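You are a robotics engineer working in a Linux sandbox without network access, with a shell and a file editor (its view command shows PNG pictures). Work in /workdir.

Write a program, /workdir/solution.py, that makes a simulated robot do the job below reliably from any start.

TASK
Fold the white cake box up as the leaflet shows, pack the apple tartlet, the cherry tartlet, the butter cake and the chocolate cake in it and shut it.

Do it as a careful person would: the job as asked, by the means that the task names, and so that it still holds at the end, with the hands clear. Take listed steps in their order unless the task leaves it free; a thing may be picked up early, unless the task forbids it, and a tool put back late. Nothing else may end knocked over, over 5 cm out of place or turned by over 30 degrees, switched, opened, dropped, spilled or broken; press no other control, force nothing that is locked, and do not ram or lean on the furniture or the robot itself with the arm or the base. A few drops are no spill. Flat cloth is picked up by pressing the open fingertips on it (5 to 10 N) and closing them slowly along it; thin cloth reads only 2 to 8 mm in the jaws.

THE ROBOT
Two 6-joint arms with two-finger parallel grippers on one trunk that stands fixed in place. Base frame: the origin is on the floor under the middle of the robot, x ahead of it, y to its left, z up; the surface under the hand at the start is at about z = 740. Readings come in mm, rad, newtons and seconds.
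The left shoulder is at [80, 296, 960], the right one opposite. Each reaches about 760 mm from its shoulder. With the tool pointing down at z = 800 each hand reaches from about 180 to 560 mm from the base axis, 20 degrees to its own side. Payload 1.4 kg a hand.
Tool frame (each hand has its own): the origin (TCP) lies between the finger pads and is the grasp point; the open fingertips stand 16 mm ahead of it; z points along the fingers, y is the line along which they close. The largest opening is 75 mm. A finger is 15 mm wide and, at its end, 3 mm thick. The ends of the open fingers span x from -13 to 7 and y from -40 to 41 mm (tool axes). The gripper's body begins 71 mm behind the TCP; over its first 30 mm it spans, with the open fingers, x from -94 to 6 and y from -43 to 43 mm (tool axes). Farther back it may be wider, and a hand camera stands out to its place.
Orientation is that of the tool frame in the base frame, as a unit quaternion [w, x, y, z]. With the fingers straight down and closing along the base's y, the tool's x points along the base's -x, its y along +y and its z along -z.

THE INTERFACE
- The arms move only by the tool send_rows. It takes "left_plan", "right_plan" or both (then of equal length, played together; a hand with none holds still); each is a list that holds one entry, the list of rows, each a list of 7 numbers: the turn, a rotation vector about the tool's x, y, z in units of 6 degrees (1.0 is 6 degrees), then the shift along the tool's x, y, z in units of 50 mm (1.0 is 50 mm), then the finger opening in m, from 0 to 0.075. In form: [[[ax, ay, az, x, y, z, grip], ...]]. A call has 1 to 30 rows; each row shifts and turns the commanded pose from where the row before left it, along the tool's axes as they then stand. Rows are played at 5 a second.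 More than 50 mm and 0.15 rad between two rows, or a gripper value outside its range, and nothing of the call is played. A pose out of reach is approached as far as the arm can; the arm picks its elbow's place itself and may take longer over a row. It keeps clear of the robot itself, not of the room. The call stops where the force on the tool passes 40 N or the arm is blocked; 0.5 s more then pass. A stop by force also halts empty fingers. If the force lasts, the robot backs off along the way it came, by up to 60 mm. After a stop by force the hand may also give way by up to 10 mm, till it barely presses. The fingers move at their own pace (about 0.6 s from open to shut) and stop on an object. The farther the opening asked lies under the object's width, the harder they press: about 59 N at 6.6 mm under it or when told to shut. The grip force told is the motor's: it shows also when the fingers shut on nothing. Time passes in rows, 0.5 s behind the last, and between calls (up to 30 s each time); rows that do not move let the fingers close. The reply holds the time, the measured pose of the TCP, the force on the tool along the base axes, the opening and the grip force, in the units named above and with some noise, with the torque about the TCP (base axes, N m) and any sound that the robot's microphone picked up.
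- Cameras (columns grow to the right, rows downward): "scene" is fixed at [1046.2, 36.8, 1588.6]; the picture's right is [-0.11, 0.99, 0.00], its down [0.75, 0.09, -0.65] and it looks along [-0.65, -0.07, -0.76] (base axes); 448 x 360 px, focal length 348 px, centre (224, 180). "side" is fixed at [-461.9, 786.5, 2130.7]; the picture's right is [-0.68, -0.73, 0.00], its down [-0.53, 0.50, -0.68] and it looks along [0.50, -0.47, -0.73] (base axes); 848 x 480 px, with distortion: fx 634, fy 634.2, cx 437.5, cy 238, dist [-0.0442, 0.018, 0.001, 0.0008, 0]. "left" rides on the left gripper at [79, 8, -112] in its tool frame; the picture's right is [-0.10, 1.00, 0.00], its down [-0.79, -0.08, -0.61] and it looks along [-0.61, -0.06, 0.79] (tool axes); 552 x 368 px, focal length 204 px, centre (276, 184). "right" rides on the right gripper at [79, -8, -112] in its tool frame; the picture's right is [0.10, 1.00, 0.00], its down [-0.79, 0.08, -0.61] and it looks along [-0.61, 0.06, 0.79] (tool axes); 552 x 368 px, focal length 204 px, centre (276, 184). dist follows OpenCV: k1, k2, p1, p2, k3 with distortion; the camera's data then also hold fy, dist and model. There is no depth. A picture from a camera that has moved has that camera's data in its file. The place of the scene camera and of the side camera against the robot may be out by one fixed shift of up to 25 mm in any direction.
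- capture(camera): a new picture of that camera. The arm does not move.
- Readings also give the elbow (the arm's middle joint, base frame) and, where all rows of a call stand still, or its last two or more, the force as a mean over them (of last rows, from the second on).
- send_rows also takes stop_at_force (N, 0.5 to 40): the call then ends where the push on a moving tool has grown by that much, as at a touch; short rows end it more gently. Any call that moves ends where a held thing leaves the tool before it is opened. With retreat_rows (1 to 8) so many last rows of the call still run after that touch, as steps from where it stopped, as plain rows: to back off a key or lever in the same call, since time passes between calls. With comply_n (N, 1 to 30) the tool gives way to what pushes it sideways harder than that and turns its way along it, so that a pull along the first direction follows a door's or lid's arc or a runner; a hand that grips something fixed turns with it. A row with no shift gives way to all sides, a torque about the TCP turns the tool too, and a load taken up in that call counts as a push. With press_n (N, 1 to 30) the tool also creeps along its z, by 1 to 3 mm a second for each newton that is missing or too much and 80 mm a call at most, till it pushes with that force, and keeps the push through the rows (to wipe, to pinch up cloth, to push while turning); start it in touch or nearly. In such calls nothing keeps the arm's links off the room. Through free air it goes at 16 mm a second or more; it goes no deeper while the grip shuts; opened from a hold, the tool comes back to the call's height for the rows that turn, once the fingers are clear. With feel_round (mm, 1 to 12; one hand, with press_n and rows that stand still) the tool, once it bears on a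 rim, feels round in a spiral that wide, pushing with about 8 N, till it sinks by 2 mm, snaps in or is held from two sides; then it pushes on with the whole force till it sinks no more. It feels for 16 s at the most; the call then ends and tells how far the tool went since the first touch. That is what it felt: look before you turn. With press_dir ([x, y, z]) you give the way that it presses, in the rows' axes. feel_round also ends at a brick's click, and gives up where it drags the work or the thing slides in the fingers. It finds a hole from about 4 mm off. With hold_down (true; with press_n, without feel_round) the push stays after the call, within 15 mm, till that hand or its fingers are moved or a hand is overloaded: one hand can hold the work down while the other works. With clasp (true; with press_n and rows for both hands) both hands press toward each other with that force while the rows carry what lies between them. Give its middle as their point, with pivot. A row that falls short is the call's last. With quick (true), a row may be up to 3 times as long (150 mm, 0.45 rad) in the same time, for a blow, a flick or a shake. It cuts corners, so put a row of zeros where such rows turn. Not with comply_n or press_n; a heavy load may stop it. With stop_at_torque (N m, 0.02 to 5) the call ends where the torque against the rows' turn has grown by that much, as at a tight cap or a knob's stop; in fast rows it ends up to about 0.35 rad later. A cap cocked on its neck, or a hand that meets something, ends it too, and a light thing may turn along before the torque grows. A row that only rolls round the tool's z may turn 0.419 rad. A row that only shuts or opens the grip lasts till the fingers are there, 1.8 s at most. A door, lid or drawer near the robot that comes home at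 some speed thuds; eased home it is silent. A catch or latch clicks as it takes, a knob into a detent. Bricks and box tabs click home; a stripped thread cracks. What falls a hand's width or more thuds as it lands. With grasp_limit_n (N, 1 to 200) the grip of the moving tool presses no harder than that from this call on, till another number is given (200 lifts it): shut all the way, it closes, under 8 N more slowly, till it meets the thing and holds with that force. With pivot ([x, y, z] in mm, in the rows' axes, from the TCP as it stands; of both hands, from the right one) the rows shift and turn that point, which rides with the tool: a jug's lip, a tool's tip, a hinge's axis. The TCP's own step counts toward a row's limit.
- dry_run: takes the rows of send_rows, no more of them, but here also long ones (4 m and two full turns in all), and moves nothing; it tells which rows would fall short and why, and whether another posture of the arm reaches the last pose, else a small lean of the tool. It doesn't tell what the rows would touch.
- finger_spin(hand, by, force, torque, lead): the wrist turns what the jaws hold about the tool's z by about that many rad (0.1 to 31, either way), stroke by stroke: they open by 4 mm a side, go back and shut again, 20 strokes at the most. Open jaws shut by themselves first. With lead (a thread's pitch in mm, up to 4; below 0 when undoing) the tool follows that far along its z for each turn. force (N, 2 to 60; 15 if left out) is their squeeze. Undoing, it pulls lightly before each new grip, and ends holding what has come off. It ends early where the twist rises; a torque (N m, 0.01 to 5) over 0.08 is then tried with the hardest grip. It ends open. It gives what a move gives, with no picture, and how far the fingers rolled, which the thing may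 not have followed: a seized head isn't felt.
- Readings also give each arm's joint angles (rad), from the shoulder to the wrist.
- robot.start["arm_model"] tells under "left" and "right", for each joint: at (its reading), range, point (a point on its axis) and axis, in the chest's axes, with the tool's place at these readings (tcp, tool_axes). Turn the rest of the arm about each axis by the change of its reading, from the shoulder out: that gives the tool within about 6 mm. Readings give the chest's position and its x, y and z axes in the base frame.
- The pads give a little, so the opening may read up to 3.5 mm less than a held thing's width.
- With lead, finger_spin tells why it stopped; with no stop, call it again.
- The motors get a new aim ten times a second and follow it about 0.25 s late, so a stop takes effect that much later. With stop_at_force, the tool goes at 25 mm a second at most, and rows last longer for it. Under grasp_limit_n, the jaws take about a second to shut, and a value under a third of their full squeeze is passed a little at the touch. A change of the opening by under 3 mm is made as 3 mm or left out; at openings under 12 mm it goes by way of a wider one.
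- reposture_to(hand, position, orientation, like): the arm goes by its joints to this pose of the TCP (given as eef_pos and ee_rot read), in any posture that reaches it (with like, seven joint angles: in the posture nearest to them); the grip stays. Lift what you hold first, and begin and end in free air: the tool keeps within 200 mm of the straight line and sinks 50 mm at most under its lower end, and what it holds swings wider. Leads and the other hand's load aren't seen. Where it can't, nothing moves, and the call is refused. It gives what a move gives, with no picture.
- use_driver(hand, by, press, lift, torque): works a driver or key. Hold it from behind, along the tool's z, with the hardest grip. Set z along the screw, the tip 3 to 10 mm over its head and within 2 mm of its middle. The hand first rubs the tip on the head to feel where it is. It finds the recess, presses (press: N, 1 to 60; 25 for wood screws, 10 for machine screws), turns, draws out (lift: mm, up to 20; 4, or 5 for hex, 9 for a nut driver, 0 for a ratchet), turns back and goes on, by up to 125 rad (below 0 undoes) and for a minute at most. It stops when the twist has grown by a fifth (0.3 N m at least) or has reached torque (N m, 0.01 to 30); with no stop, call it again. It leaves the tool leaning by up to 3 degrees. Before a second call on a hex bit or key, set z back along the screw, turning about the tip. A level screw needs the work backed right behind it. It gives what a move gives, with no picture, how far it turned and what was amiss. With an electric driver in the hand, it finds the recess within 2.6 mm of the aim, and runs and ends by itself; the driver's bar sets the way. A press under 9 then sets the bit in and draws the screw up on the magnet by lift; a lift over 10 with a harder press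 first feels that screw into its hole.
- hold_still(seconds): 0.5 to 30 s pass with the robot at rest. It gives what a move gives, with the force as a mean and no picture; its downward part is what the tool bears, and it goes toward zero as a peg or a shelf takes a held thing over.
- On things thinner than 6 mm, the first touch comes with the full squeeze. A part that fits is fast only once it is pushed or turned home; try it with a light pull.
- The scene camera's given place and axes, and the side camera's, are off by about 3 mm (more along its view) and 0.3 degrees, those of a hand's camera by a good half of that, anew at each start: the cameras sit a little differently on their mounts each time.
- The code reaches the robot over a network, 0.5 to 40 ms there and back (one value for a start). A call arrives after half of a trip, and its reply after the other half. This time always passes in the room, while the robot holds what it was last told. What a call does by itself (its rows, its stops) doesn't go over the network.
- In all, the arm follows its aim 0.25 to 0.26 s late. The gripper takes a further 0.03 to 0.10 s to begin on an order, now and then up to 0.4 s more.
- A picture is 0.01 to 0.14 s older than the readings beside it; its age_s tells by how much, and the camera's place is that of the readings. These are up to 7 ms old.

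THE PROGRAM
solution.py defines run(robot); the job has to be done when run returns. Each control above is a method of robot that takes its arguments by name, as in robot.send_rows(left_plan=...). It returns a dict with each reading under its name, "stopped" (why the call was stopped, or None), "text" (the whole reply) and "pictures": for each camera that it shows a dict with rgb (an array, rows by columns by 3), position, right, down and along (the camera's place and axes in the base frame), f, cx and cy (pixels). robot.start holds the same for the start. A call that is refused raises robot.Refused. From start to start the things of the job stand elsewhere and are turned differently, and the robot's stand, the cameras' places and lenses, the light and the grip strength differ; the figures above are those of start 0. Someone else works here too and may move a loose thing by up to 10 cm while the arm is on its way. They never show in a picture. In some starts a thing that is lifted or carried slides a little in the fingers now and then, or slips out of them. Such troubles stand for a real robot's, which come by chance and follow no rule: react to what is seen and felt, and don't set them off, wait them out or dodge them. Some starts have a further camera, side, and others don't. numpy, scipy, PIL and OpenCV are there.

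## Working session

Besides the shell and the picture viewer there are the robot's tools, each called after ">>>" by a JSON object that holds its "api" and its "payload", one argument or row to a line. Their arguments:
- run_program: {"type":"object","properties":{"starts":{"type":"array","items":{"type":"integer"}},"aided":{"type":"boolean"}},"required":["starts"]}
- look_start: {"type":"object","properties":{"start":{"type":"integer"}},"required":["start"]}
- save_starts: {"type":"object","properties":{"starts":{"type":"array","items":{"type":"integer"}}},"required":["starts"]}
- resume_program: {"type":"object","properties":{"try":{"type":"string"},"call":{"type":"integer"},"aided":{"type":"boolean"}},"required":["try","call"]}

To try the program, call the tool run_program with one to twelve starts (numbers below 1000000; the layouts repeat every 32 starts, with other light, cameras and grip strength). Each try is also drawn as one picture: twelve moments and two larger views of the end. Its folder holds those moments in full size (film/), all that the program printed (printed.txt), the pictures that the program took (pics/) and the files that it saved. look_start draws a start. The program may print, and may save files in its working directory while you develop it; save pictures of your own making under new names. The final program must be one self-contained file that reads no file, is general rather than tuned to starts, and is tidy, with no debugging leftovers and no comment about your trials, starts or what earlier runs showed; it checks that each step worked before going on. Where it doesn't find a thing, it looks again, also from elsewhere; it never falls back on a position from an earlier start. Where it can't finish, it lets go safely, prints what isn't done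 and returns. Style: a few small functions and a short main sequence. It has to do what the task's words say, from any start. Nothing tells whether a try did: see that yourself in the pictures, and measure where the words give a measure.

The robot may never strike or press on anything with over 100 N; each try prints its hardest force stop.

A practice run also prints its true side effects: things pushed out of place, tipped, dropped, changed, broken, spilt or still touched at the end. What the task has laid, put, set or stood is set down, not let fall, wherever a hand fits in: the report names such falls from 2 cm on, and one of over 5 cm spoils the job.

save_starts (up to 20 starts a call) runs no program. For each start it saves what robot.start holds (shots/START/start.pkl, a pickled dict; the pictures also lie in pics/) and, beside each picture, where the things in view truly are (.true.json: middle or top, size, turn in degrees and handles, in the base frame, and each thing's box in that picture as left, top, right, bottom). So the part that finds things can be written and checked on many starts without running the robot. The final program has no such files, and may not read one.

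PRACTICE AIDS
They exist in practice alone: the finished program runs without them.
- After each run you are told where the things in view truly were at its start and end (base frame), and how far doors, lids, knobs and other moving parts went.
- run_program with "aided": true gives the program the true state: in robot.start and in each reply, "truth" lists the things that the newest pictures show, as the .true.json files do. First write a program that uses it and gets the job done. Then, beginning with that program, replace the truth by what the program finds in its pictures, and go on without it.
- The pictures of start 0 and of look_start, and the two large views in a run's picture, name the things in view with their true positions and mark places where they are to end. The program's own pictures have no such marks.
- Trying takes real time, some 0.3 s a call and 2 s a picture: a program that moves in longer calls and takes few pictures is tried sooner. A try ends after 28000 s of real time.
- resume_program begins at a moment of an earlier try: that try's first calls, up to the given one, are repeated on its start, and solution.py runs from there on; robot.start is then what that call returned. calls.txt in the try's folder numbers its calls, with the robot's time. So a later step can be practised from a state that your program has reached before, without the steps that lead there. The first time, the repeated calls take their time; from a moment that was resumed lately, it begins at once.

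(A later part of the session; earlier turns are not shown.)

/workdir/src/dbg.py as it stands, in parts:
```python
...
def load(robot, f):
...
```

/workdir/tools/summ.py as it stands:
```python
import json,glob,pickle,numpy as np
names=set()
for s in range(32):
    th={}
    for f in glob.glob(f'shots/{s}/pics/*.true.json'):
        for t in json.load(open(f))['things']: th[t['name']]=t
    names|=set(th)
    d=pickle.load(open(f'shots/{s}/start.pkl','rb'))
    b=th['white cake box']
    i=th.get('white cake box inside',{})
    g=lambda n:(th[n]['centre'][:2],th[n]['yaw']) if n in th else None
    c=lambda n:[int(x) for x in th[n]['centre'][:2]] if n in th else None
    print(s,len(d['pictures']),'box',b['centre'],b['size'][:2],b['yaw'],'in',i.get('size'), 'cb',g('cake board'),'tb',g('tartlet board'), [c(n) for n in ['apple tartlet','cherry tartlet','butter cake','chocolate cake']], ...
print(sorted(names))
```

```bash
cd /workdir && cat src/dbg.py dev/h1.py tools/dry.py tools/b2.sh tools/L tools/S
```

```text
import pickle
np.set_printoptions(precision=1, suppress=True, linewidth=190)
def log(*a):
    print(*[round(float(v), 1) if isinstance(v, (float, np.floating)) else v for v in a], file=open('log.txt', 'a'))
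NAMES = {'front wall': 'front', 'wall top': 'top', 'inner wall': 'inner', 'back wall': 'back', 'lid flap': 'flap', 'right lid wing': 'right wing', 'left lid wing': 'left wing'}
def true_angles(tr):
    return {NAMES.get(t['name'][15:], t['name'][15:]): t['now'] for t in tr or [] if 'now' in t}
def true_box(tr):
    for t in tr or []:
        if t['name'] == 'white cake box': return np.array([*t['centre'], t['yaw'], t['tilt']])
def brief(a):
    return ' '.join(''.join(w[0] for w in k.split()) + ('' if ' ' in k else k[1:3]) + f'={v:.1f}' for k, v in sorted(a.items()) if abs(v) > 1.6)
def record(rig, view, C, S, free, fit):
    n = rig.robot.calls
    pickle.dump(dict(pic=view.pic, C=C, S=S, free=free, angles=dict(rig.angles), truth=rig.truth, place=rig.place.copy(), pose=view.pose), open(f'look{n:03d}.pkl', 'wb'))
    ta = true_angles(rig.truth)
    log(f'  look{n}', *getattr(view, 'stats', ()), *((fit[0], ' '.join(f"{k}:{fit[2][k]:.1f}/{ta.get(k)}" for k in free), 'BELIED' * int(view.belies(inv(nudge(C, fit[0])), fit[2], np.eye(4)))) if fit else ['none']))
def truth_now(rig, cam):
    rig.truth = rig.robot.capture(camera=cam).get('truth')
def peek(rig, tag, arm, cam=None):
    truth_now(rig, cam or arm.name); B = inv(rig.box)
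    a, c = apply(B @ arm.true(), TIP), apply(B @ arm.true(arm.aim), TIP)
    log(f' {rig.robot.calls}', tag, 'off', a - c, np.degrees(rotvec((B @ arm.true())[:3, :3] @ (B @ arm.true(arm.aim))[:3, :3].T)), 'F', B[:3, :3] @ arm.force, 'w', arm.width, rig.reply[arm.name + '_grip_force'], 'oF', B[:3, :3] @ rig.other(arm).force,
        '|', true_box(rig.truth), brief(true_angles(rig.truth)), *rig.robot.heard); rig.robot.heard.clear()
def save(rig, name):
    d = {k: v for k, v in rig.__dict__.items() if k not in ('robot', 'reply')}
    d['arms'] = [a.__dict__ for a in rig.arms]; d['holder'] = rig.holder and rig.holder.name
    d['calls'] = rig.robot.calls
    pickle.dump(d, open(name + '.pkl', 'wb'))
    log('SAVED', name, 'at call', rig.robot.calls)
class Count:
    def __init__(self, robot, n=0):
        self.r, self.calls, self.start, self.Refused = robot, n, robot.start, robot.Refused
        self.heard = []
    def __getattr__(self, k):
        def f(**kw):
            self.calls += 1
            r = getattr(self.r, k)(**kw)
            self.heard += [f'{key}={v}' for key, v in r.items() if not key.startswith(('left', 'right', 'chest')) and key not in ('t', 'text', 'pictures', 'truth', 'stops so far', 'stopped') and v and not key.startswith('stopped')]
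            return r
        return f
def load(robot, f):
    d = pickle.load(open('/workdir/runs/' + f + '.pkl', 'rb'))
    rig = Rig.__new__(Rig)
    rig.__dict__.update(d)
    rig.robot = robot and Count(robot, d['calls'])
    rig.arms = []
    for a in d['arms']:
        arm = Arm.__new__(Arm); arm.__dict__.update(a); rig.arms.append(arm)
    rig.holder = {a.name: a for a in rig.arms}.get(d['holder'])
    rig.__dict__.setdefault('tall', []); rig.__dict__.setdefault('low', list(d.get('things', {}).values())); rig.__dict__.setdefault('table', None)
    rig.reply = robot and robot.start; rig.__dict__.setdefault('force', 0)
    return rig
def true_things(rig, start):
    import json, glob
    th = {t['name']: t for f in glob.glob(f'/workdir/shots/{start % 32}/pics/*.true.json') for t in json.load(open(f))['things']}
    rig.place = np.array([*th['white cake box']['centre'][:2], th['white cake box']['yaw']])
    for pair in (('apple tartlet', 'cherry tartlet'), ('butter cake', 'chocolate cake')):
        a, b = (np.array(th[n]['centre'][:2]) for n in pair)
        rig.low.append(block(on_table(*(a + b) / 2, np.degrees(np.arctan2(*(b - a)[::-1]))), (-88, -48, 0), (88, 48, 28)))
def cheat(rig, cam='scene'):
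    truth_now(rig, cam); a = true_angles(rig.truth); rig.angles.update(a); log('  cheat', true_box(rig.truth), brief(a))

def begin(robot):
    """A rig placed by the true positions of the layout that the start's truth matches."""
    import json, glob
    rig = Rig(Count(robot))
    tb = true_box(robot.start['truth'])
    def dist(n):
        for f in glob.glob(f'/workdir/shots/{n}/pics/*.true.json'):
            b = true_box(json.load(open(f))['things'])
            if b is not None: return np.abs(b - tb).sum()
    rig.layout = min(range(32), key=dist)
    true_things(rig, rig.layout)
    return rig
def why(rig, option, others=()):
    arm, out = option[0], {}
    for i, (T, width, scene, *_) in enumerate(option[2]):
        q = arm.joints(T); fingers, body, hull = arm.balls(q, width, T); things = [*STAND, *rig.tall, *rig.low]
        sl = np.degrees(np.r_[np.minimum(q - arm.range[:, 0], arm.range[:, 1] - q), q[2] - 0.45])
        parts = {f'J{sl.argmin() + 1}': 2.5 * sl.min(), 'body-things': room(body, [TOP, *things]) - 5, 'body-box': room(body, scene[0]) - 5, 'fing-things': room(fingers, things) - 3, 'fing-box': 4 * room(fingers, scene[1]),
                 'fing-table': 4 * (min(fingers[:, 2] - fingers[:, 3]) - TABLE + 7), 'self': apart(body[:len(HAND)], body[len(HAND) + 4:]) + 10, 'stand': room(hull, STAND) - 10}
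        if len(others): parts.update({'other': apart(hull, others) - 15})
        for k, v in parts.items():
            if v < out.get(k, (20,))[0]: out[k] = round(v), i
    return out
def whynot(rig, options, others=(), n=6):
    rows = [(o, why(rig, o, others)) for o in options]
    rows.sort(key=lambda r: -min([v[0] for v in r[1].values()], default=20))
    for o, w in rows[:n]: print(o[0].name, round(o[1], 1), w)
    return [r[0] for r in rows]
def note_views(rig, views):
    pickle.dump(dict(views=[(v.pic, v.pose) for v in views], place=rig.place, angles=rig.angles), open(f'views{rig.robot.calls:03d}.pkl', 'wb'))
    log('survey', rig.place, true_box(rig.truth), 'low', len(rig.low), 'tall', len(rig.tall))
def run(robot):
    rig = Rig(Count(robot))
    survey(rig); save(rig, 'cal')
    import json, glob
    tr = begin(robot); th = {t['name']: t for f in glob.glob(f'/workdir/shots/{tr.layout}/pics/*.true.json') for t in json.load(open(f))['things']}
    for arm, names in zip(rig.arms, (('butter cake', 'chocolate cake'), ('apple tartlet', 'cherry tartlet'))):
        rig.park(rig.other(arm))
        for n in names:
            if face(rig, arm, np.array(th[n]['centre']), 200):
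                v = rig.snap(arm); pickle.dump(dict(pic=v.pic, pose=v.pose, truth=rig.truth), open(f'cake{rig.robot.calls:03d}.pkl', 'wb'))
    arm = rig.arms[int(rig.place[1] > 0)]
    rig.park(rig.other(arm))
    home = unit((arm.point[0] - rig.box[:3, 3]) * [1, 1, 0])
    R = turn(Z, np.degrees(np.arctan2(-home[1], -home[0]))) @ DOWN
    T = tool_at(rig.box[:3, 3] + 3 * Z, R)
    rig.travel(arm, pose(45 * Z) @ T, 70); rig.look(arm)
    rig.move(arm, [pose(u * Z) @ T for u in (35, 25, 16, 9, 4, 1, 0, 0, 0, 0)], push=np.outer([0] * 6 + [3, 6, 10, 14], -Z)); peek(rig, 'on', arm)
    T2 = pose(home * 50) @ T
    rig.go(arm, T2, push=-14 * Z + 4 * home, step=5); peek(rig, 'dragged', arm)
    rig.go(arm, T2 @ pose([0, 0, 0], turn(Z, 15)), push=-14 * Z); peek(rig, 'turned', arm)
    rig.go(arm, pose(45 * Z) @ T2)
"""Run solution.run without physics: python3 tools/dry.py [-v] [-see] layouts...   (-see: with drawn pictures and the real vision code)"""
import sys, time, pickle, json, glob, os, io, contextlib
os.environ['OMP_NUM_THREADS'] = os.environ['OPENBLAS_NUM_THREADS'] = '1'
sys.path.insert(0, '/workdir')
import numpy as np, cv2, solution as S
cv2.setNumThreads(0)
from multiprocessing import Pool
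CHARTS = pickle.load(open('/workdir/shots/charts.pkl', 'rb'))
V, SEE = '-v' in sys.argv, '-see' in sys.argv
NAMES = 'apple tartlet', 'cherry tartlet', 'butter cake', 'chocolate cake'
class Fake:
    Refused = Exception
    def __init__(self, n):
        self.n, self.start = n, pickle.load(open(f'/workdir/shots/{n}/start.pkl', 'rb'))
        self.start['truth'] = [t for f in glob.glob(f'/workdir/shots/{n}/pics/*.true.json') for t in json.load(open(f))['things']]
        th = {t['name']: t for t in self.start['truth']}; b = th['white cake box']
        self.place = np.array([*b['centre'][:2], b['yaw']]); self.cakes = [np.array(th[k]['centre']) for k in NAMES]
        self.t = 0; self.pics = 0; self.held = None
    def hold_still(self, seconds): self.t += seconds; return {}
    def capture(self, camera):
        rig = Fake.rig; self.pics += 1
        arm = {a.name: a for a in rig.arms}.get(camera, rig.arms[0]); p = dict(self.start['pictures'][arm.name])
        mount = S.inv(S.Arm(self.start, arm.name).read) @ S.View(p).pose; C = arm.read @ mount
        p.update(position=C[:3, 3], right=C[:3, 0], down=C[:3, 1], along=C[:3, 2])
        v = S.View(p); v.pose = arm.true() @ mount; img = np.zeros_like(p['rgb']); img[:] = 105, 130, 165
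        for b in CHARTS[self.n % 32][2]:
            T = S.inv(np.r_[b[:, :4], [[0, 0, 0, 1]]]); img[S.draw(v.shape, [[v.pixels(S.apply(T, (b[:, 4] - 4) * [[1, 1, -.5], [1, -1, -.5], [-1, -1, -.5], [-1, 1, -.5]]))]]) > 0] = 190, 130, 70
        img[v.silhouette(rig.box if rig.table is not None else S.on_table(*self.place), rig.angles) > 0] = 190
        for c in self.cakes:
            a = np.linspace(0, 6.28, 30); P = np.vstack([c + np.c_[25.5 * np.cos(a), 25.5 * np.sin(a), 0 * a + z] for z in (-9, 9)])
            if S.apply(S.inv(v.pose), P)[:, 2].min() > 30: cv2.fillPoly(img, [cv2.convexHull(np.int32(v.pixels(P) * 8))], (110, 45, 20), shift=3)
        p['rgb'] = img
        return {'pictures': {camera: p}}
def play(self, plans, **o):
    r = getattr(self.robot, 'r', self.robot); Fake.rig = self
    for arm, steps in plans.items():
        for q, g, p in steps:
            assert arm.slack(q) > -3, ('out of reach', arm.name, np.degrees(q))
            arm.aim = arm.q = q; arm.grip = g; arm.width = max(g, 2.2)
            if o.get('grasp_limit_n', 99) < 9 and g < 30 and not r.held:
                d = [np.linalg.norm(c - arm.true()[:3, 3]) for c in r.cakes]
                if min(d) < 20: r.held = arm, int(np.argmin(d)), S.apply(S.inv(arm.true()), r.cakes[int(np.argmin(d))])
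            if r.held and r.held[0] is arm:
                r.cakes[r.held[1]] = S.apply(arm.true(), r.held[2]); arm.width = max(g, 50)
                if g > 52: r.held = None
        arm.read = arm.chain(arm.q)[0]
    r.t += 0.2 * len(steps) + 0.5; self.reply = {'heard': 'click, click'}; self.heard = 'click, click'
    return True
S.Rig.play = play
real_chart = S.chart
def chart(rig, views):
    if SEE: real_chart(rig, views)
    r = getattr(rig.robot, 'r', rig.robot); rig.table, tall, rig.low = CHARTS[r.n % 32]
    rig.tall = [b for b in tall if S.room(np.array([[350, 0, 800, 0]]), [b]) < 480]
S.chart = chart
if not SEE:
    class Blind: fitted = True
    S.Rig.look = lambda *a, **k: Blind
    def survey(rig, *a):
        r = getattr(rig.robot, 'r', rig.robot); r.t += 25; r.pics += 4
        if rig.table is None: rig.place = r.place
        chart(rig, [])
    S.survey = survey
    S.spot_cakes = lambda rig, *a, **k: [c.copy() for c in getattr(rig.robot, 'r', rig.robot).cakes]
S.peek = S.cheat = S.save = S.record = S.note_views = lambda *a, **k: None
def one(n):
    out = []
    S.log = lambda *a: out.append(' '.join(str(round(float(v))) if isinstance(v, (float, np.floating)) else str(v) for v in a)) if str(a[0]).startswith(('plan', 'TROUBLE')) else None
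    r = Fake(n); t = time.time(); os.chdir('/tmp'); text = io.StringIO()
    try:
        with contextlib.redirect_stdout(text): S.run(r)
        end = text.getvalue().strip().replace('\n', ' / ') or 'ok'
    except S.Trouble as e: end = 'TROUBLE ' + str(e)
    return f'{n}: {end} sim {r.t:.0f}s cpu {time.time() - t:.0f}s moves {sum(o.startswith("plan move [") for o in out)}' + (''.join('\n    ' + o for o in out) if V else '')
if __name__ == '__main__':
    ns = [int(a) for a in sys.argv[1:] if a[0] != '-'] or range(32)
    with Pool(2) as p:
        for line in p.imap(one, ns): print(line, flush=True)
#!/bin/bash
cd /workdir; cat src/[a-h]_*.py src/dbg.py "$@" > solution.py; python3 -c "import solution"
#!/bin/bash
# last run's log (or the one named)
d=${1:-$(ls /workdir/runs | tail -1)}; cut -c1-${2:-260} /workdir/runs/$d/log.txt; tail -3 /workdir/runs/$d/printed.txt 2>/dev/null
#!/bin/bash
# last log without the tray's angles
/workdir/tools/L "$@" | sed -E 's/ (fro|inn|top|l[bf]e|r[bf]e|ls|rs)=[-0-9.]+//g'
```

```bash
cd /workdir && tools/b2.sh dev/h1.py && python3 tools/dry.py 2 7 26 && python3 tools/summ.py 2>/dev/null | head -40
```

```text
2: ok sim 71s cpu 1s moves 0
7: ok sim 69s cpu 0s moves 0
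26: ok sim 62s cpu 0s moves 0
0 4 box [377.0, 157.0, 741.0] [173.0, 148.0] -110.0 in [146.0, 111.0] cb ([380.0, -149.0], -168.0) tb ([403.0, 375.0], 62.0) [[441, 354], [365, 395], [371, -107], [389, -191]] 960.0 [1.0, 0.0, 0.0]
1 4 box [429.0, -17.0, 741.0] [173.0, 148.0] -68.0 in [146.0, 111.0] cb None tb ([357.0, 302.0], 4.0) [[360, 259], [354, 345], [531, -291], [531, -377]] 959.9 [1.0, 0.0, 0.0]
2 4 box [473.0, 197.0, 741.0] [173.0, 148.0] -70.0 in [146.0, 111.0] cb ([563.0, -205.0], 40.0) tb ([467.0, 478.0], -161.0) [[453, 519], [481, 438], [591, -238], [536, -172]] 960.1 [1.0, 0.0, 0.0]
3 4 box [408.0, -87.0, 741.0] [173.0, 148.0] -67.0 in [146.0, 111.0] cb None tb ([352.0, 255.0], 154.0) [[370, 294], [333, 216], [507, -286], [554, -359]] 959.9 [1.0, 0.0, 0.0]
4 4 box [468.0, 69.0, 741.0] [173.0, 148.0] 95.0 in [146.0, 111.0] cb ([318.0, -299.0], 154.0) tb None [[266, 327], [351, 339], [337, -260], [299, -338]] 959.9 [1.0, 0.0, 0.0]
5 4 box [402.0, 20.0, 741.0] [173.0, 148.0] -111.0 in [146.0, 111.0] cb ([365.0, -271.0], 98.0) tb ([467.0, 314.0], -11.0) [[459, 272], [475, 356], [408, -265], [323, -277]] 959.9 [1.0, 0.0, 0.0]
6 4 box [405.0, -21.0, 741.0] [173.0, 148.0] -102.0 in [146.0, 111.0] cb None tb None [[394, 322], [429, 401], [332, -402], [416, -385]] 960.1 [1.0, 0.0, 0.0]
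7 4 box [457.0, -94.0, 741.0] [173.0, 148.0] -99.0 in [146.0, 111.0] cb ([410.0, -300.0], 106.0) tb ([376.0, 210.0], -53.0) [[342, 184], [410, 236], [451, -289], [368, -312]] 960.0 [1.0, 0.0, 0.0]
8 4 box [335.0, -4.0, 741.0] [173.0, 148.0] -86.0 in [146.0, 111.0] cb None tb ([301.0, 349.0], 116.0) [[340, 368], [262, 331], [554, -258], [469, -272]] 959.9 [1.0, 0.0, 0.0]
9 4 box [408.0, -30.0, 741.0] [173.0, 148.0] -46.0 in [146.0, 111.0] cb ([362.0, -314.0], 118.0) tb ([283.0, 298.0], -10.0) [[275, 255], [290, 340], [400, -293], [324, -334]] 959.9 [1.0, 0.0, 0.0]
10 4 box [391.0, 61.0, 741.0] [173.0, 148.0] -112.0 in [146.0, 111.0] cb None tb ([359.0, 348.0], -79.0) [[317, 340], [401, 357], [327, -239], [385, -303]] 960.1 [1.0, 0.0, 0.0]
11 4 box [449.0, 70.0, 741.0] [173.0, 148.0] -97.0 in [146.0, 111.0] cb ([437.0, -242.0], 26.0) tb ([498.0, 300.0], -61.0) [[460, 279], [536, 320], [456, -280], [418, -203]] 960.0 [1.0, 0.0, 0.0]
12 4 box [447.0, -102.0, 741.0] [173.0, 148.0] -57.0 in [146.0, 111.0] cb ([375.0, -416.0], -96.0) tb ([403.0, 185.0], 64.0) [[442, 166], [365, 204], [332, -412], [418, -421]] 959.9 [1.0, 0.0, 0.0]
13 4 box [464.0, 5.0, 741.0] [173.0, 148.0] -60.0 in [146.0, 111.0] cb ([536.0, -260.0], -5.0) tb ([461.0, 367.0], 68.0) [[501, 350], [421, 383], [532, -303], [540, -217]] 959.9 [1.0, 0.0, 0.0]
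14 4 box [416.0, 178.0, 741.0] [173.0, 148.0] -73.0 in [146.0, 111.0] cb ([426.0, -164.0], -15.0) tb ([366.0, 414.0], 62.0) [[404, 394], [328, 434], [415, -206], [437, -123]] 959.9 [1.0, 0.0, 0.0]
15 4 box [325.0, 109.0, 741.0] [173.0, 148.0] -98.0 in [146.0, 111.0] cb ([355.0, -137.0], -91.0) tb ([409.0, 419.0], 160.0) [[424, 459], [394, 379], [312, -136], [398, -138]] 959.9 [1.0, 0.0, 0.0]
16 4 box [411.0, -59.0, 741.0] [173.0, 148.0] -57.0 in [146.0, 111.0] cb None tb ([350.0, 287.0], -151.0) [[329, 325], [371, 250], [403, -383], [317, -388]] 960.1 [1.0, 0.0, 0.0]
17 4 box [395.0, 28.0, 741.0] [173.0, 148.0] -55.0 in [146.0, 111.0] cb ([405.0, -295.0], 42.0) tb ([289.0, 308.0], 40.0) [[317, 274], [262, 341], [434, -327], [377, -262]] 960.2 [1.0, 0.0, 0.0]
18 4 box [338.0, 122.0, 741.0] [173.0, 148.0] -99.0 in [146.0, 111.0] cb ([362.0, -191.0], 165.0) tb ([327.0, 394.0], -167.0) [[317, 435], [337, 352], [373, -150], [351, -233]] 960.0 [1.0, 0.0, 0.0]
19 4 box [383.0, -23.0, 741.0] [173.0, 148.0] -105.0 in [146.0, 111.0] cb ([361.0, -321.0], 14.0) tb None [[405, 346], [461, 281], [371, -363], [350, -279]] 960.0 [1.0, 0.0, 0.0]
20 4 box [403.0, 38.0, 741.0] [173.0, 148.0] -104.0 in [146.0, 111.0] cb None tb ([359.0, 334.0], 1.0) [[360, 291], [359, 377], [294, -331], [380, -324]] 959.9 [1.0, 0.0, 0.0]
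21 4 box [520.0, 147.0, 741.0] [173.0, 148.0] 79.0 in [146.0, 111.0] cb ([453.0, -298.0], -20.0) tb None [[630, 418], [547, 439], [438, -338], [468, -258]] 960.0 [1.0, 0.0, 0.0]
22 4 box [386.0, 13.0, 741.0] [173.0, 148.0] 69.0 in [146.0, 111.0] cb ([326.0, -302.0], -149.0) tb None [[351, 392], [339, 307], [303, -265], [348, -339]] 960.0 [1.0, 0.0, 0.0]
23 4 box [490.0, 160.0, 741.0] [173.0, 148.0] -43.0 in [146.0, 111.0] cb ([476.0, -275.0], 122.0) tb ([459.0, 438.0], -39.0) [[432, 404], [486, 471], [512, -252], [439, -298]] 960.1 [1.0, 0.0, 0.0]
24 4 box [408.0, 129.0, 741.0] [173.0, 148.0] -92.0 in [146.0, 111.0] cb None tb ([409.0, 354.0], 114.0) [[448, 372], [369, 337], [425, -272], [349, -232]] 960.2 [1.0, 0.0, 0.0]
25 4 box [401.0, 128.0, 741.0] [173.0, 148.0] -123.0 in [146.0, 111.0] cb ([457.0, -189.0], 72.0) tb None [[551, 314], [535, 399], [498, -202], [416, -175]] 960.2 [1.0, 0.0, 0.0]
26 4 box [358.0, 48.0, 741.0] [173.0, 148.0] 161.0 in [146.0, 111.0] cb None tb ([368.0, 401.0], -156.0) [[350, 440], [386, 361], [530, -313], [446, -332]] 960.0 [1.0, 0.0, 0.0]
27 4 box [346.0, -85.0, 741.0] [173.0, 148.0] -90.0 in [146.0, 111.0] cb ([327.0, -308.0], -99.0) tb ([318.0, 194.0], 99.0) [[360, 201], [275, 187], [285, -301], [370, -314]] 959.9 [1.0, 0.0, 0.0]
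28 4 box [449.0, 65.0, 741.0] [173.0, 148.0] -108.0 in [146.0, 111.0] cb None tb ([539.0, 430.0], -86.0) [[496, 427], [581, 434], [556, -252], [552, -338]] 960.1 [1.0, 0.0, 0.0]
29 4 box [465.0, -44.0, 741.0] [173.0, 148.0] -114.0 in [146.0, 111.0] cb ([370.0, -390.0], -69.0) tb ([360.0, 190.0], 83.0) [[402, 185], [317, 195], [330, -405], [410, -374]] 960.0 [1.0, 0.0, 0.0]
30 4 box [414.0, 112.0, 741.0] [173.0, 148.0] -81.0 in [146.0, 111.0] cb ([448.0, -140.0], -28.0) tb ([412.0, 398.0], 135.0) [[442, 429], [382, 368], [428, -178], [468, -102]] 959.9 [1.0, 0.0, 0.0]
31 4 box [359.0, 65.0, 741.0] [173.0, 148.0] -88.0 in [146.0, 111.0] cb ([387.0, -228.0], -77.0) tb None [[528, 269], [446, 297], [345, -238], [429, -218]] 960.1 [1.0, 0.0, 0.0]
['apple tartlet', 'butter cake', 'cake board', 'cherry tartlet', 'chocolate cake', 'tartlet board', 'white cake box', 'white cake box back wall', 'white cake box front wall', 'white cake box inner wall', 'white cake box inside', 'white cake box left back ear', 'white cake box left front ear', 'white cake box left lid wing', 'white cake box left side', 'white cake box lid', 'white cake box lid flap', 'white cake box right back ear', 'white cake box right front ear', 'white cake box right lid wing', 'white cake box right side', 'white cake box wall top']
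```

>>> {"api": "run_program", "payload": {
  "starts": [2,7,26],
  "aided": true
}}

```text
start 2: the program ran to its end; ended at 94 s after 43 calls; force stops 0; side effects: none; picture: runs/044_start2/film.png
truly, at the start (base frame, mm): white cake box middle [473.0, 197.0, 741.0], turned -70.0 degrees; apple tartlet middle [453.0, 519.0, 757.0], turned -161.0 degrees; white cake box inside top [474.0, 198.0, 743.0], turned -70.0 degrees; cherry tartlet middle [481.0, 438.0, 757.0], turned -121.0 degrees; butter cake middle [591.0, -238.0, 757.0], turned 120.0 degrees; chocolate cake middle [536.0, -172.0, 757.0], turned 160.0 degrees; tartlet board middle [467.0, 478.0, 744.0], turned -161.0 degrees; white cake box left front ear middle [341.0, 266.0, 741.0], turned to -0.0 degrees (shut 90.0, open 0.0); cake board middle [563.0, -205.0, 744.0], turned 40.0 degrees; white cake box left side middle [434.0, 301.0, 741.0], turned to 0.0 degrees (shut 90.0, open 0.0); white cake box left back ear middle [526.0, 334.0, 741.0], turned to 0.0 degrees (shut 90.0, open 0.0)
truly, at the end (base frame, mm): white cake box middle [438.0, 205.0, 742.0], turned -71.0 degrees; apple tartlet middle [453.0, 519.0, 757.0], turned -161.0 degrees; white cake box inside top [440.0, 206.0, 743.0], turned -71.0 degrees; cherry tartlet middle [481.0, 438.0, 757.0], turned -121.0 degrees; butter cake middle [591.0, -238.0, 757.0], turned 120.0 degrees; chocolate cake middle [536.0, -172.0, 757.0], turned 160.0 degrees; white cake box front wall middle [346.0, 173.0, 742.0], turned to 0.0 degrees (shut 90.0, open 0.0); white cake box left side middle [402.0, 309.0, 742.0], turned to 0.0 degrees (shut 90.0, open 0.0); white cake box back wall middle [531.0, 237.0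, 742.0], turned to -0.0 degrees (shut 90.0, open 0.0); white cake box wall top middle [321.0, 164.0, 742.0], turned to -0.0 degrees (shut 90.0, open 0.0); white cake box right side middle [475.0, 101.0, 742.0], turned to 0.0 degrees (shut 90.0, open 0.0); white cake box left front ear middle [308.0, 276.0, 742.0], turned to 0.0 degrees (shut 90.0, open 0.0); white cake box inner wall middle [296.0, 155.0, 742.0], turned to -0.0 degrees (shut 90.0, open 0.0); white cake box right front ear middle [381.0, 68.0, 742.0], turned to 0.0 degrees (shut 90.0, open 0.0); white cake box left back ear middle [494.0, 341.0, 742.0], turned to 0.0 degrees (shut 90.0, open 0.0); white cake box right back ear middle [567.0, 134.0, 742.0], turned to 0.0 degrees (shut 90.0, open 0.0)
truly, parts that move: white cake box left front ear turns from 90 (shut) to 0 (open) degrees: -0 at the start, -0 to -0 on the way, 0 at the end; white cake box left side turns from 90 (shut) to 0 (open) degrees: 0 at the start, 0 to 0 on the way, 0 at the end; white cake box left back ear turns from 90 (shut) to 0 (open) degrees: 0 at the start, 0 to 0 on the way, 0 at the end; white cake box inner wall turns from 90 (shut) to 0 (open) degrees: 0 at the start, 0 to 0 on the way, -0 at the end; white cake box wall top turns from 90 (shut) to 0 (open) degrees: -0 at the start, -0 to -0 on the way, -0 at the end; white cake box front wall turns from 90 (shut) to 0 (open) degrees: -0 at the start, -0 to -0 on the way, 0 at the end; white cake box right front ear turns from 90 (shut) to 0 (open) degrees: -0 at the start, -0 to -0 on the way, 0 at the end; white cake box back wall turns from 90 (shut) to 0 (open) degrees: -0 at the start, -0 to -0 on the way, -0 at the end

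start 7: the program ran to its end; ended at 93 s after 40 calls; force stops 0; side effects: none; picture: runs/044_start7/film.png
truly, at the start (base frame, mm): white cake box middle [457.0, -94.0, 741.0], turned -99.0 degrees; apple tartlet middle [342.0, 184.0, 757.0], turned -53.0 degrees; white cake box inside top [458.0, -94.0, 743.0], turned -99.0 degrees; cherry tartlet middle [410.0, 236.0, 757.0], turned -13.0 degrees; butter cake middle [451.0, -289.0, 757.0], turned -174.0 degrees; chocolate cake middle [368.0, -312.0, 757.0], turned -134.0 degrees; white cake box left front ear middle [376.0, 31.0, 741.0], turned to -0.0 degrees (shut 90.0, open 0.0); white cake box inner wall middle [307.0, -69.0, 741.0], turned to 0.0 degrees (shut 90.0, open 0.0); white cake box wall top middle [334.0, -73.0, 741.0], turned to -0.0 degrees (shut 90.0, open 0.0); white cake box front wall middle [360.0, -78.0, 741.0], turned to -0.0 degrees (shut 90.0, open 0.0); white cake box right front ear middle [340.0, -186.0, 741.0], turned to -0.0 degrees (shut 90.0, open 0.0); tartlet board middle [376.0, 210.0, 744.0], turned -53.0 degrees; white cake box left side middle [475.0, 15.0, 741.0], turned to 0.0 degrees (shut 90.0, open 0.0); white cake box right side middle [439.0, -202.0, 741.0], turned to 0.0 degrees (shut 90.0, open 0.0); cake board middle [410.0, -300.0, 744.0], turned 106.0 degrees; white cake box right back ear middle [534.0, -218.0, 741.0], turned to 0.0 degrees (shut 90.0, open 0.0)
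truly, at the end (base frame, mm): white cake box middle [438.0, -101.0, 742.0], turned -98.0 degrees; apple tartlet middle [342.0, 184.0, 757.0], turned -53.0 degrees; white cake box inside top [440.0, -101.0, 743.0], turned -98.0 degrees; cherry tartlet middle [410.0, 236.0, 757.0], turned -13.0 degrees; butter cake middle [450.0, -295.0, 757.0], turned -177.0 degrees; chocolate cake middle [367.0, -315.0, 757.0], turned -137.0 degrees; white cake box front wall middle [341.0, -88.0, 742.0], turned to 0.0 degrees (shut 90.0, open 0.0); white cake box right side middle [423.0, -210.0, 742.0], turned to 0.0 degrees (shut 90.0, open 0.0); white cake box wall top middle [315.0, -84.0, 742.0], turned to -0.0 degrees (shut 90.0, open 0.0); white cake box right front ear middle [324.0, -196.0, 742.0], turned to 0.0 degrees (shut 90.0, open 0.0); white cake box back wall middle [535.0, -114.0, 742.0], turned to 0.0 degrees (shut 90.0, open 0.0); white cake box inner wall middle [289.0, -80.0, 742.0], turned to -0.0 degrees (shut 90.0, open 0.0); white cake box left side middle [453.0, 8.0, 742.0], turned to 0.0 degrees (shut 90.0, open 0.0); white cake box right back ear middle [519.0, -223.0, 742.0], turned to 0.0 degrees (shut 90.0, open 0.0); white cake box left front ear middle [354.0, 22.0, 742.0], turned to 0.0 degrees (shut 90.0, open 0.0); white cake box left back ear middle [550.0, -5.0, 742.0], turned to 0.0 degrees (shut 90.0, open 0.0)
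truly, parts that move: white cake box left front ear turns from 90 (shut) to 0 (open) degrees: -0 at the start, -0 to -0 on the way, 0 at the end; white cake box inner wall turns from 90 (shut) to 0 (open) degrees: 0 at the start, 0 to 0 on the way, -0 at the end; white cake box wall top turns from 90 (shut) to 0 (open) degrees: -0 at the start, -0 to -0 on the way, -0 at the end; white cake box front wall turns from 90 (shut) to 0 (open) degrees: -0 at the start, -0 to -0 on the way, 0 at the end; white cake box right front ear turns from 90 (shut) to 0 (open) degrees: -0 at the start, -0 to -0 on the way, 0 at the end; white cake box left side turns from 90 (shut) to 0 (open) degrees: 0 at the start, 0 to 0 on the way, 0 at the end; white cake box right side turns from 90 (shut) to 0 (open) degrees: 0 at the start, 0 to 0 on the way, 0 at the end; white cake box right back ear turns from 90 (shut) to 0 (open) degrees: 0 at the start, 0 to 0 on the way, 0 at the end

start 26: the program ran to its end; ended at 84 s after 42 calls; force stops 0; side effects: none; picture: runs/044_start26/film.png
truly, at the start (base frame, mm): white cake box middle [358.0, 48.0, 741.0], turned 161.0 degrees; apple tartlet middle [350.0, 440.0, 757.0], turned -156.0 degrees; white cake box inside top [358.0, 47.0, 743.0], turned 161.0 degrees; cherry tartlet middle [386.0, 361.0, 757.0], turned -116.0 degrees; butter cake middle [530.0, -313.0, 757.0], turned -178.0 degrees; chocolate cake middle [446.0, -332.0, 757.0], turned -138.0 degrees; white cake box inner wall middle [407.0, 192.0, 741.0], turned to 0.0 degrees (shut 90.0, open 0.0); white cake box wall top middle [398.0, 167.0, 741.0], turned to -0.0 degrees (shut 90.0, open 0.0); white cake box front wall middle [390.0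, 141.0, 741.0], turned to -0.0 degrees (shut 90.0, open 0.0); white cake box right front ear middle [286.0, 178.0, 741.0], turned to -0.0 degrees (shut 90.0, open 0.0); white cake box left front ear middle [494.0, 108.0, 741.0], turned to -0.0 degrees (shut 90.0, open 0.0); white cake box right lid wing middle [202.0, -103.0, 741.0], turned to 0.0 degrees (shut 90.0, open 0.0); white cake box lid middle [297.0, -132.0, 741.0], turned to 0.0 degrees (shut 90.0, open 0.0); white cake box back wall middle [327.0, -44.0, 741.0], turned to -0.0 degrees (shut 90.0, open 0.0); white cake box right back ear middle [223.0, -8.0, 741.0], turned to 0.0 degrees (shut 90.0, open 0.0); tartlet board middle [368.0, 401.0, 744.0], turned -156.0 degrees
truly, at the end (base frame, mm): white cake box middle [334.0, 70.0, 742.0], turned 162.0 degrees; apple tartlet middle [350.0, 440.0, 757.0], turned -156.0 degrees; white cake box inside top [333.0, 68.0, 743.0], turned 162.0 degrees; cherry tartlet middle [386.0, 361.0, 757.0], turned -116.0 degrees; butter cake middle [530.0, -313.0, 757.0], turned -178.0 degrees; chocolate cake middle [446.0, -332.0, 757.0], turned -138.0 degrees; white cake box right side middle [229.0, 103.0, 742.0], turned to 0.0 degrees (shut 90.0, open 0.0); white cake box front wall middle [363.0, 163.0, 742.0], turned to 0.0 degrees (shut 90.0, open 0.0); white cake box back wall middle [304.0, -23.0, 742.0], turned to 0.0 degrees (shut 90.0, open 0.0); white cake box wall top middle [371.0, 189.0, 742.0], turned to -0.0 degrees (shut 90.0, open 0.0); white cake box left side middle [439.0, 36.0, 742.0], turned to 0.0 degrees (shut 90.0, open 0.0); white cake box right front ear middle [259.0, 198.0, 742.0], turned to 0.0 degrees (shut 90.0, open 0.0); white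 cake box right back ear middle [199.0, 10.0, 742.0], turned to 0.0 degrees (shut 90.0, open 0.0); white cake box inner wall middle [379.0, 214.0, 742.0], turned to -0.0 degrees (shut 90.0, open 0.0); white cake box left front ear middle [469.0, 132.0, 742.0], turned to 0.0 degrees (shut 90.0, open 0.0); white cake box left back ear middle [409.0, -56.0, 742.0], turned to 0.0 degrees (shut 90.0, open 0.0)
truly, parts that move: white cake box inner wall turns from 90 (shut) to 0 (open) degrees: 0 at the start, 0 to 0 on the way, -0 at the end; white cake box wall top turns from 90 (shut) to 0 (open) degrees: -0 at the start, -0 to -0 on the way, -0 at the end; white cake box front wall turns from 90 (shut) to 0 (open) degrees: -0 at the start, -0 to -0 on the way, 0 at the end; white cake box right front ear turns from 90 (shut) to 0 (open) degrees: -0 at the start, -0 to -0 on the way, 0 at the end; white cake box left front ear turns from 90 (shut) to 0 (open) degrees: -0 at the start, -0 to -0 on the way, 0 at the end; white cake box right lid wing turns from 90 (shut) to 0 (open) degrees: 0 at the start, 0 to 0 on the way, 0 at the end; white cake box lid turns from 90 (shut) to 0 (open) degrees: 0 at the start, 0 to 0 on the way, 0 at the end; white cake box back wall turns from 90 (shut) to 0 (open) degrees: -0 at the start, -0 to -0 on the way, 0 at the end
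```

```bash
cd /workdir && for s in 2 7 26; do echo "== $s"; tools/L 044_start$s; done; ls runs/044_start2
```

```text
== 2
  look4 282 284 340 [  9.1 -16.5 -14.6  -2.6  -2.    0.5]  
  look6 220 245 279 [11.4  1.  -3.  -1.   0.4  1.2]  
  look8 200 216 286 [ 2.8 -0.9 -1.7  0.2  0.1 -0.2]  
  look11 189 189 190 [ 1.3 -0.4  0.6  0.1  0.6  0. ]  
  look14 256 263 304 [14.5  0.4 -0.  -0.4 -1.7 -0.5]  
  look16 181 187 269 [-1.7 -1.3 -2.5  0.1  0.2  0.6]  
  look18 142 147 211 [-2.3 -0.   2.9  0.1 -0.  -0.1]  
  look20 294 297 333 [-0.7 -1.8  1.6 -0.1 -0.3 -0.1]  
survey [467.8 193.4 -69.5] [473. 197. 741. -70.   0.] low 2 tall 1
SAVED cal at call 20
  look36 156 176 306 [ 1.  -0.3  0.2  0.2  0.1 -0.2]  
 38 on off [-1.7 -2.8 -4.5] [-0.3 -0.2  0.4] F [-0.9  1.8 14.5] w 69.8 0.1 oF [-0.3  0.5 -0.5] | [473. 197. 741. -70.   0.] 
 40 dragged off [ 4.1  2.9 -3.1] [ 1.1 -1.2  0.1] F [ 2.1  6.4 11.4] w 70.0 0.0 oF [-0.3  0.5 -0.3] | [438. 205. 741. -70.   0.] 
 42 turned off [ 3.8  2.2 -3.2] [ 0.8 -1.7  1. ] F [ 0.6 -0.3  8. ] w 70.0 0.1 oF [0.6 1.  0.2] | [439. 205. 741. -71.   0.] 
== 7
  look3 205 213 258 [-13.8  -3.9  -4.1  -1.3   0.9   1.1]  
  look5 165 167 213 [ 2.8  9.9  7.3  1.4 -0.4 -1. ]  
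  look7 170 176 267 [ 1.7  3.8 -1.3 -0.  -0.1 -0.1]  
  look9 269 274 328 [-5.5 -1.7  0.9 -0.1  0.4  0.7]  
  look13 261 267 299 [ 3.3 -6.5 -9.6 -1.3  0.  -1.3]  
  look15 195 211 262 [-6.4 -1.2 -0.4  0.1 -0.1  0.5]  
  look17 195 200 236 [-3.8 -0.1  1.9  0.2  0.1 -0. ]  
  look19 215 215 238 [ 2.7  0.4  4.1  0.7 -0.4 -0.1]  
survey [457.7 -97.  -99.4] [457. -94. 741. -99.   0.] low 2 tall 3
SAVED cal at call 19
  look33 175 194 305 [-8.6 -5.1 -4.6 -0.1 -0.4  0.4]  
 35 on off [ 0.3 -2.1 -2.4] [-0.3  0.2 -0.1] F [ 0.4  2.4 14.7] w 69.9 0.1 oF [-0.2  0.5 -0.7] | [457. -94. 741. -99.   0.] 
 37 dragged off [-12.2  12.3  -1. ] [ 2.8  2.8 -0.3] F [-3.7  6.5 10.7] w 69.9 0.0 oF [-0.2  0.8  0.5] | [ 438. -101.  741.  -98.    0.] 
 39 turned off [-9.5 14.7 -1.4] [3.7 1.9 1.5] F [-0.3  1.8  7.6] w 69.9 0.1 oF [-0.2  0.8 -0.5] | [ 438. -101.  741.  -98.    0.] 
== 26
  look3 186 187 197 [ 1.6  2.1 -0.2  0.4 -0.2  0.3]  
RESYNC right [-0.1 -1.3  1.7 -0.4  0.2 -0. ]
  look6 151 165 196 [ 8.8 -5.3 -1.9  0.4 -0.5  0.1]  
RESYNC right [ 0.3  1.3 -1.5  0.7  0.   0.2]
  look9 161 163 212 [-3.7 -3.3  0.9 -0.3  0.3 -0.2]  
  look11 141 141 142 [-3.9 -2.8 -2.2 -0.  -0.4  0.9]  
  look15 233 236 305 [  5.6 -12.6   0.8  -1.8   0.2  -1.7]  
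  look17 155 168 199 [-4.2  5.9  1.7  0.2  0.2  0. ]  
  look19 191 198 276 [-0.2  0.7 -0.8  0.4 -0.  -0.4]  
  look21 150 152 152 [-2.1 -3.1 -4.9 -0.5 -0.1  0.1]  
survey [361.8  43.1 161.3] [358.  48. 741. 161.   0.] low 2 tall 3
SAVED cal at call 21
RESYNC right [-0.4 -0.5  1.1 -1.3 -0.4 -0.1]
  look35 201 209 325 [ 0.6 -0.7  0.6 -0.1 -0.1  0.3]  
 37 on off [ 4.1 -0.9 -5.4] [ 0.1 -0.4  0.3] F [ 1.9  0.7 13.1] w 70.0 0.1 oF [ 0.9  0.2 -0.3] | [358.  48. 741. 161.   0.] 
 39 dragged off [-7.5  3.9 -4.3] [0.6 1.9 0.1] F [-5.   2.2  9.6] w 70.0 0.0 oF [ 0.9  0.3 -0.8] | [334.  70. 741. 162.   0.] 
 41 turned off [-2.5  1.7 -4.5] [0.8 1.  0.7] F [-0.3  1.4 11.5] w 70.0 0.0 oF [-0.3  0.7 -0.5] | [334.  70. 741. 162.   0.] 
cake024.pkl
cake026.pkl
cake031.pkl
cake033.pkl
cal.pkl
calls.txt
film
film.png
log.txt
look004.pkl
look006.pkl
look008.pkl
look011.pkl
look014.pkl
look016.pkl
look018.pkl
look020.pkl
look036.pkl
pics
printed.txt
solution.py
views020.pkl
```

View /workdir/runs/044_start7/film.png

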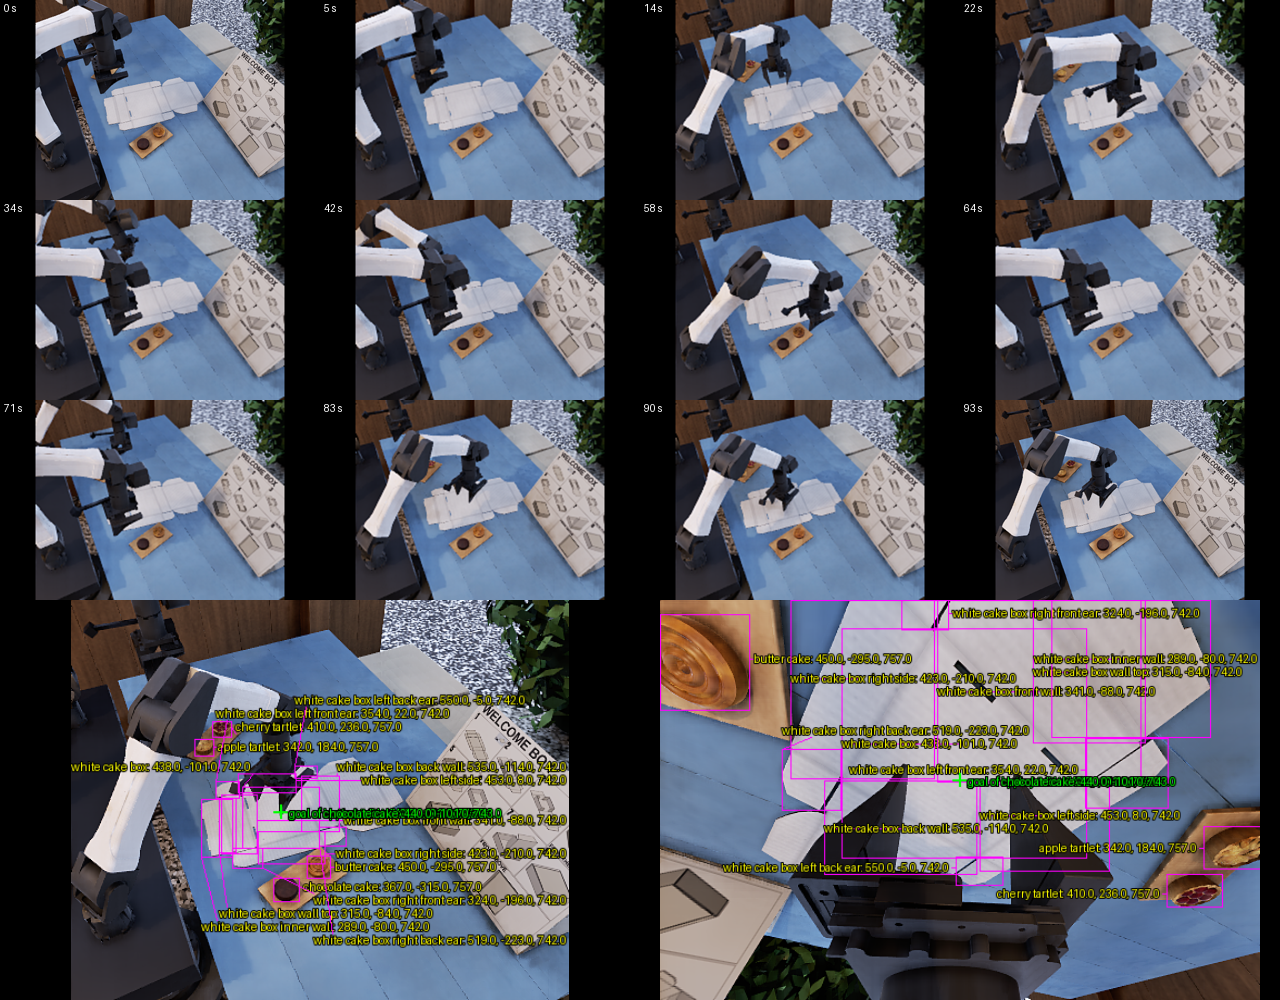

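```bash
cd /workdir && cat > /tmp/v.py <<'E'
import pickle,glob,numpy as np,cv2
ims=[]
for s in (2,7,26):
    for f in sorted(glob.glob(f'/workdir/runs/044_start{s}/cake*.pkl')):
        d=pickle.load(open(f,'rb')); ims.append(d['pic']['rgb'][20:300,116:436]); print(f,d['pose'][:3,3].round(),d['pose'][:3,2].round(2))
cv2.imwrite('/workdir/view/out.png',np.vstack([np.hstack(ims[i:i+4]) for i in (0,4,8)])[...,::-1])
E
python3 /tmp/v.py
```

```text
/workdir/runs/044_start2/cake024.pkl [ 478. -260.  908.] [ 0.83  0.15 -0.54]
/workdir/runs/044_start2/cake026.pkl [ 458. -201.  925.] [ 0.7   0.25 -0.67]
/workdir/runs/044_start2/cake031.pkl [377. 488. 926.] [ 0.67  0.31 -0.67]
/workdir/runs/044_start2/cake033.pkl [433. 432. 938.] [ 0.6   0.14 -0.79]
/workdir/runs/044_start7/cake022.pkl [ 403. -300.  936.] [ 0.61  0.08 -0.79]
/workdir/runs/044_start7/cake024.pkl [ 319. -319.  934.] [ 0.6   0.03 -0.8 ]
/workdir/runs/044_start7/cake027.pkl [297. 210. 934.] [ 0.54 -0.29 -0.79]
/workdir/runs/044_start7/cake029.pkl [362. 252. 935.] [ 0.59 -0.17 -0.79]
/workdir/runs/044_start26/cake024.pkl [ 452. -318.  922.] [ 0.75  0.05 -0.66]
/workdir/runs/044_start26/cake026.pkl [ 398. -336.  931.] [ 0.61  0.02 -0.79]
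/workdir/runs/044_start26/cake030.pkl [300. 424. 935.] [ 0.57  0.22 -0.79]
/workdir/runs/044_start26/cake032.pkl [335. 359. 935.] [ 0.61  0.06 -0.79]
```

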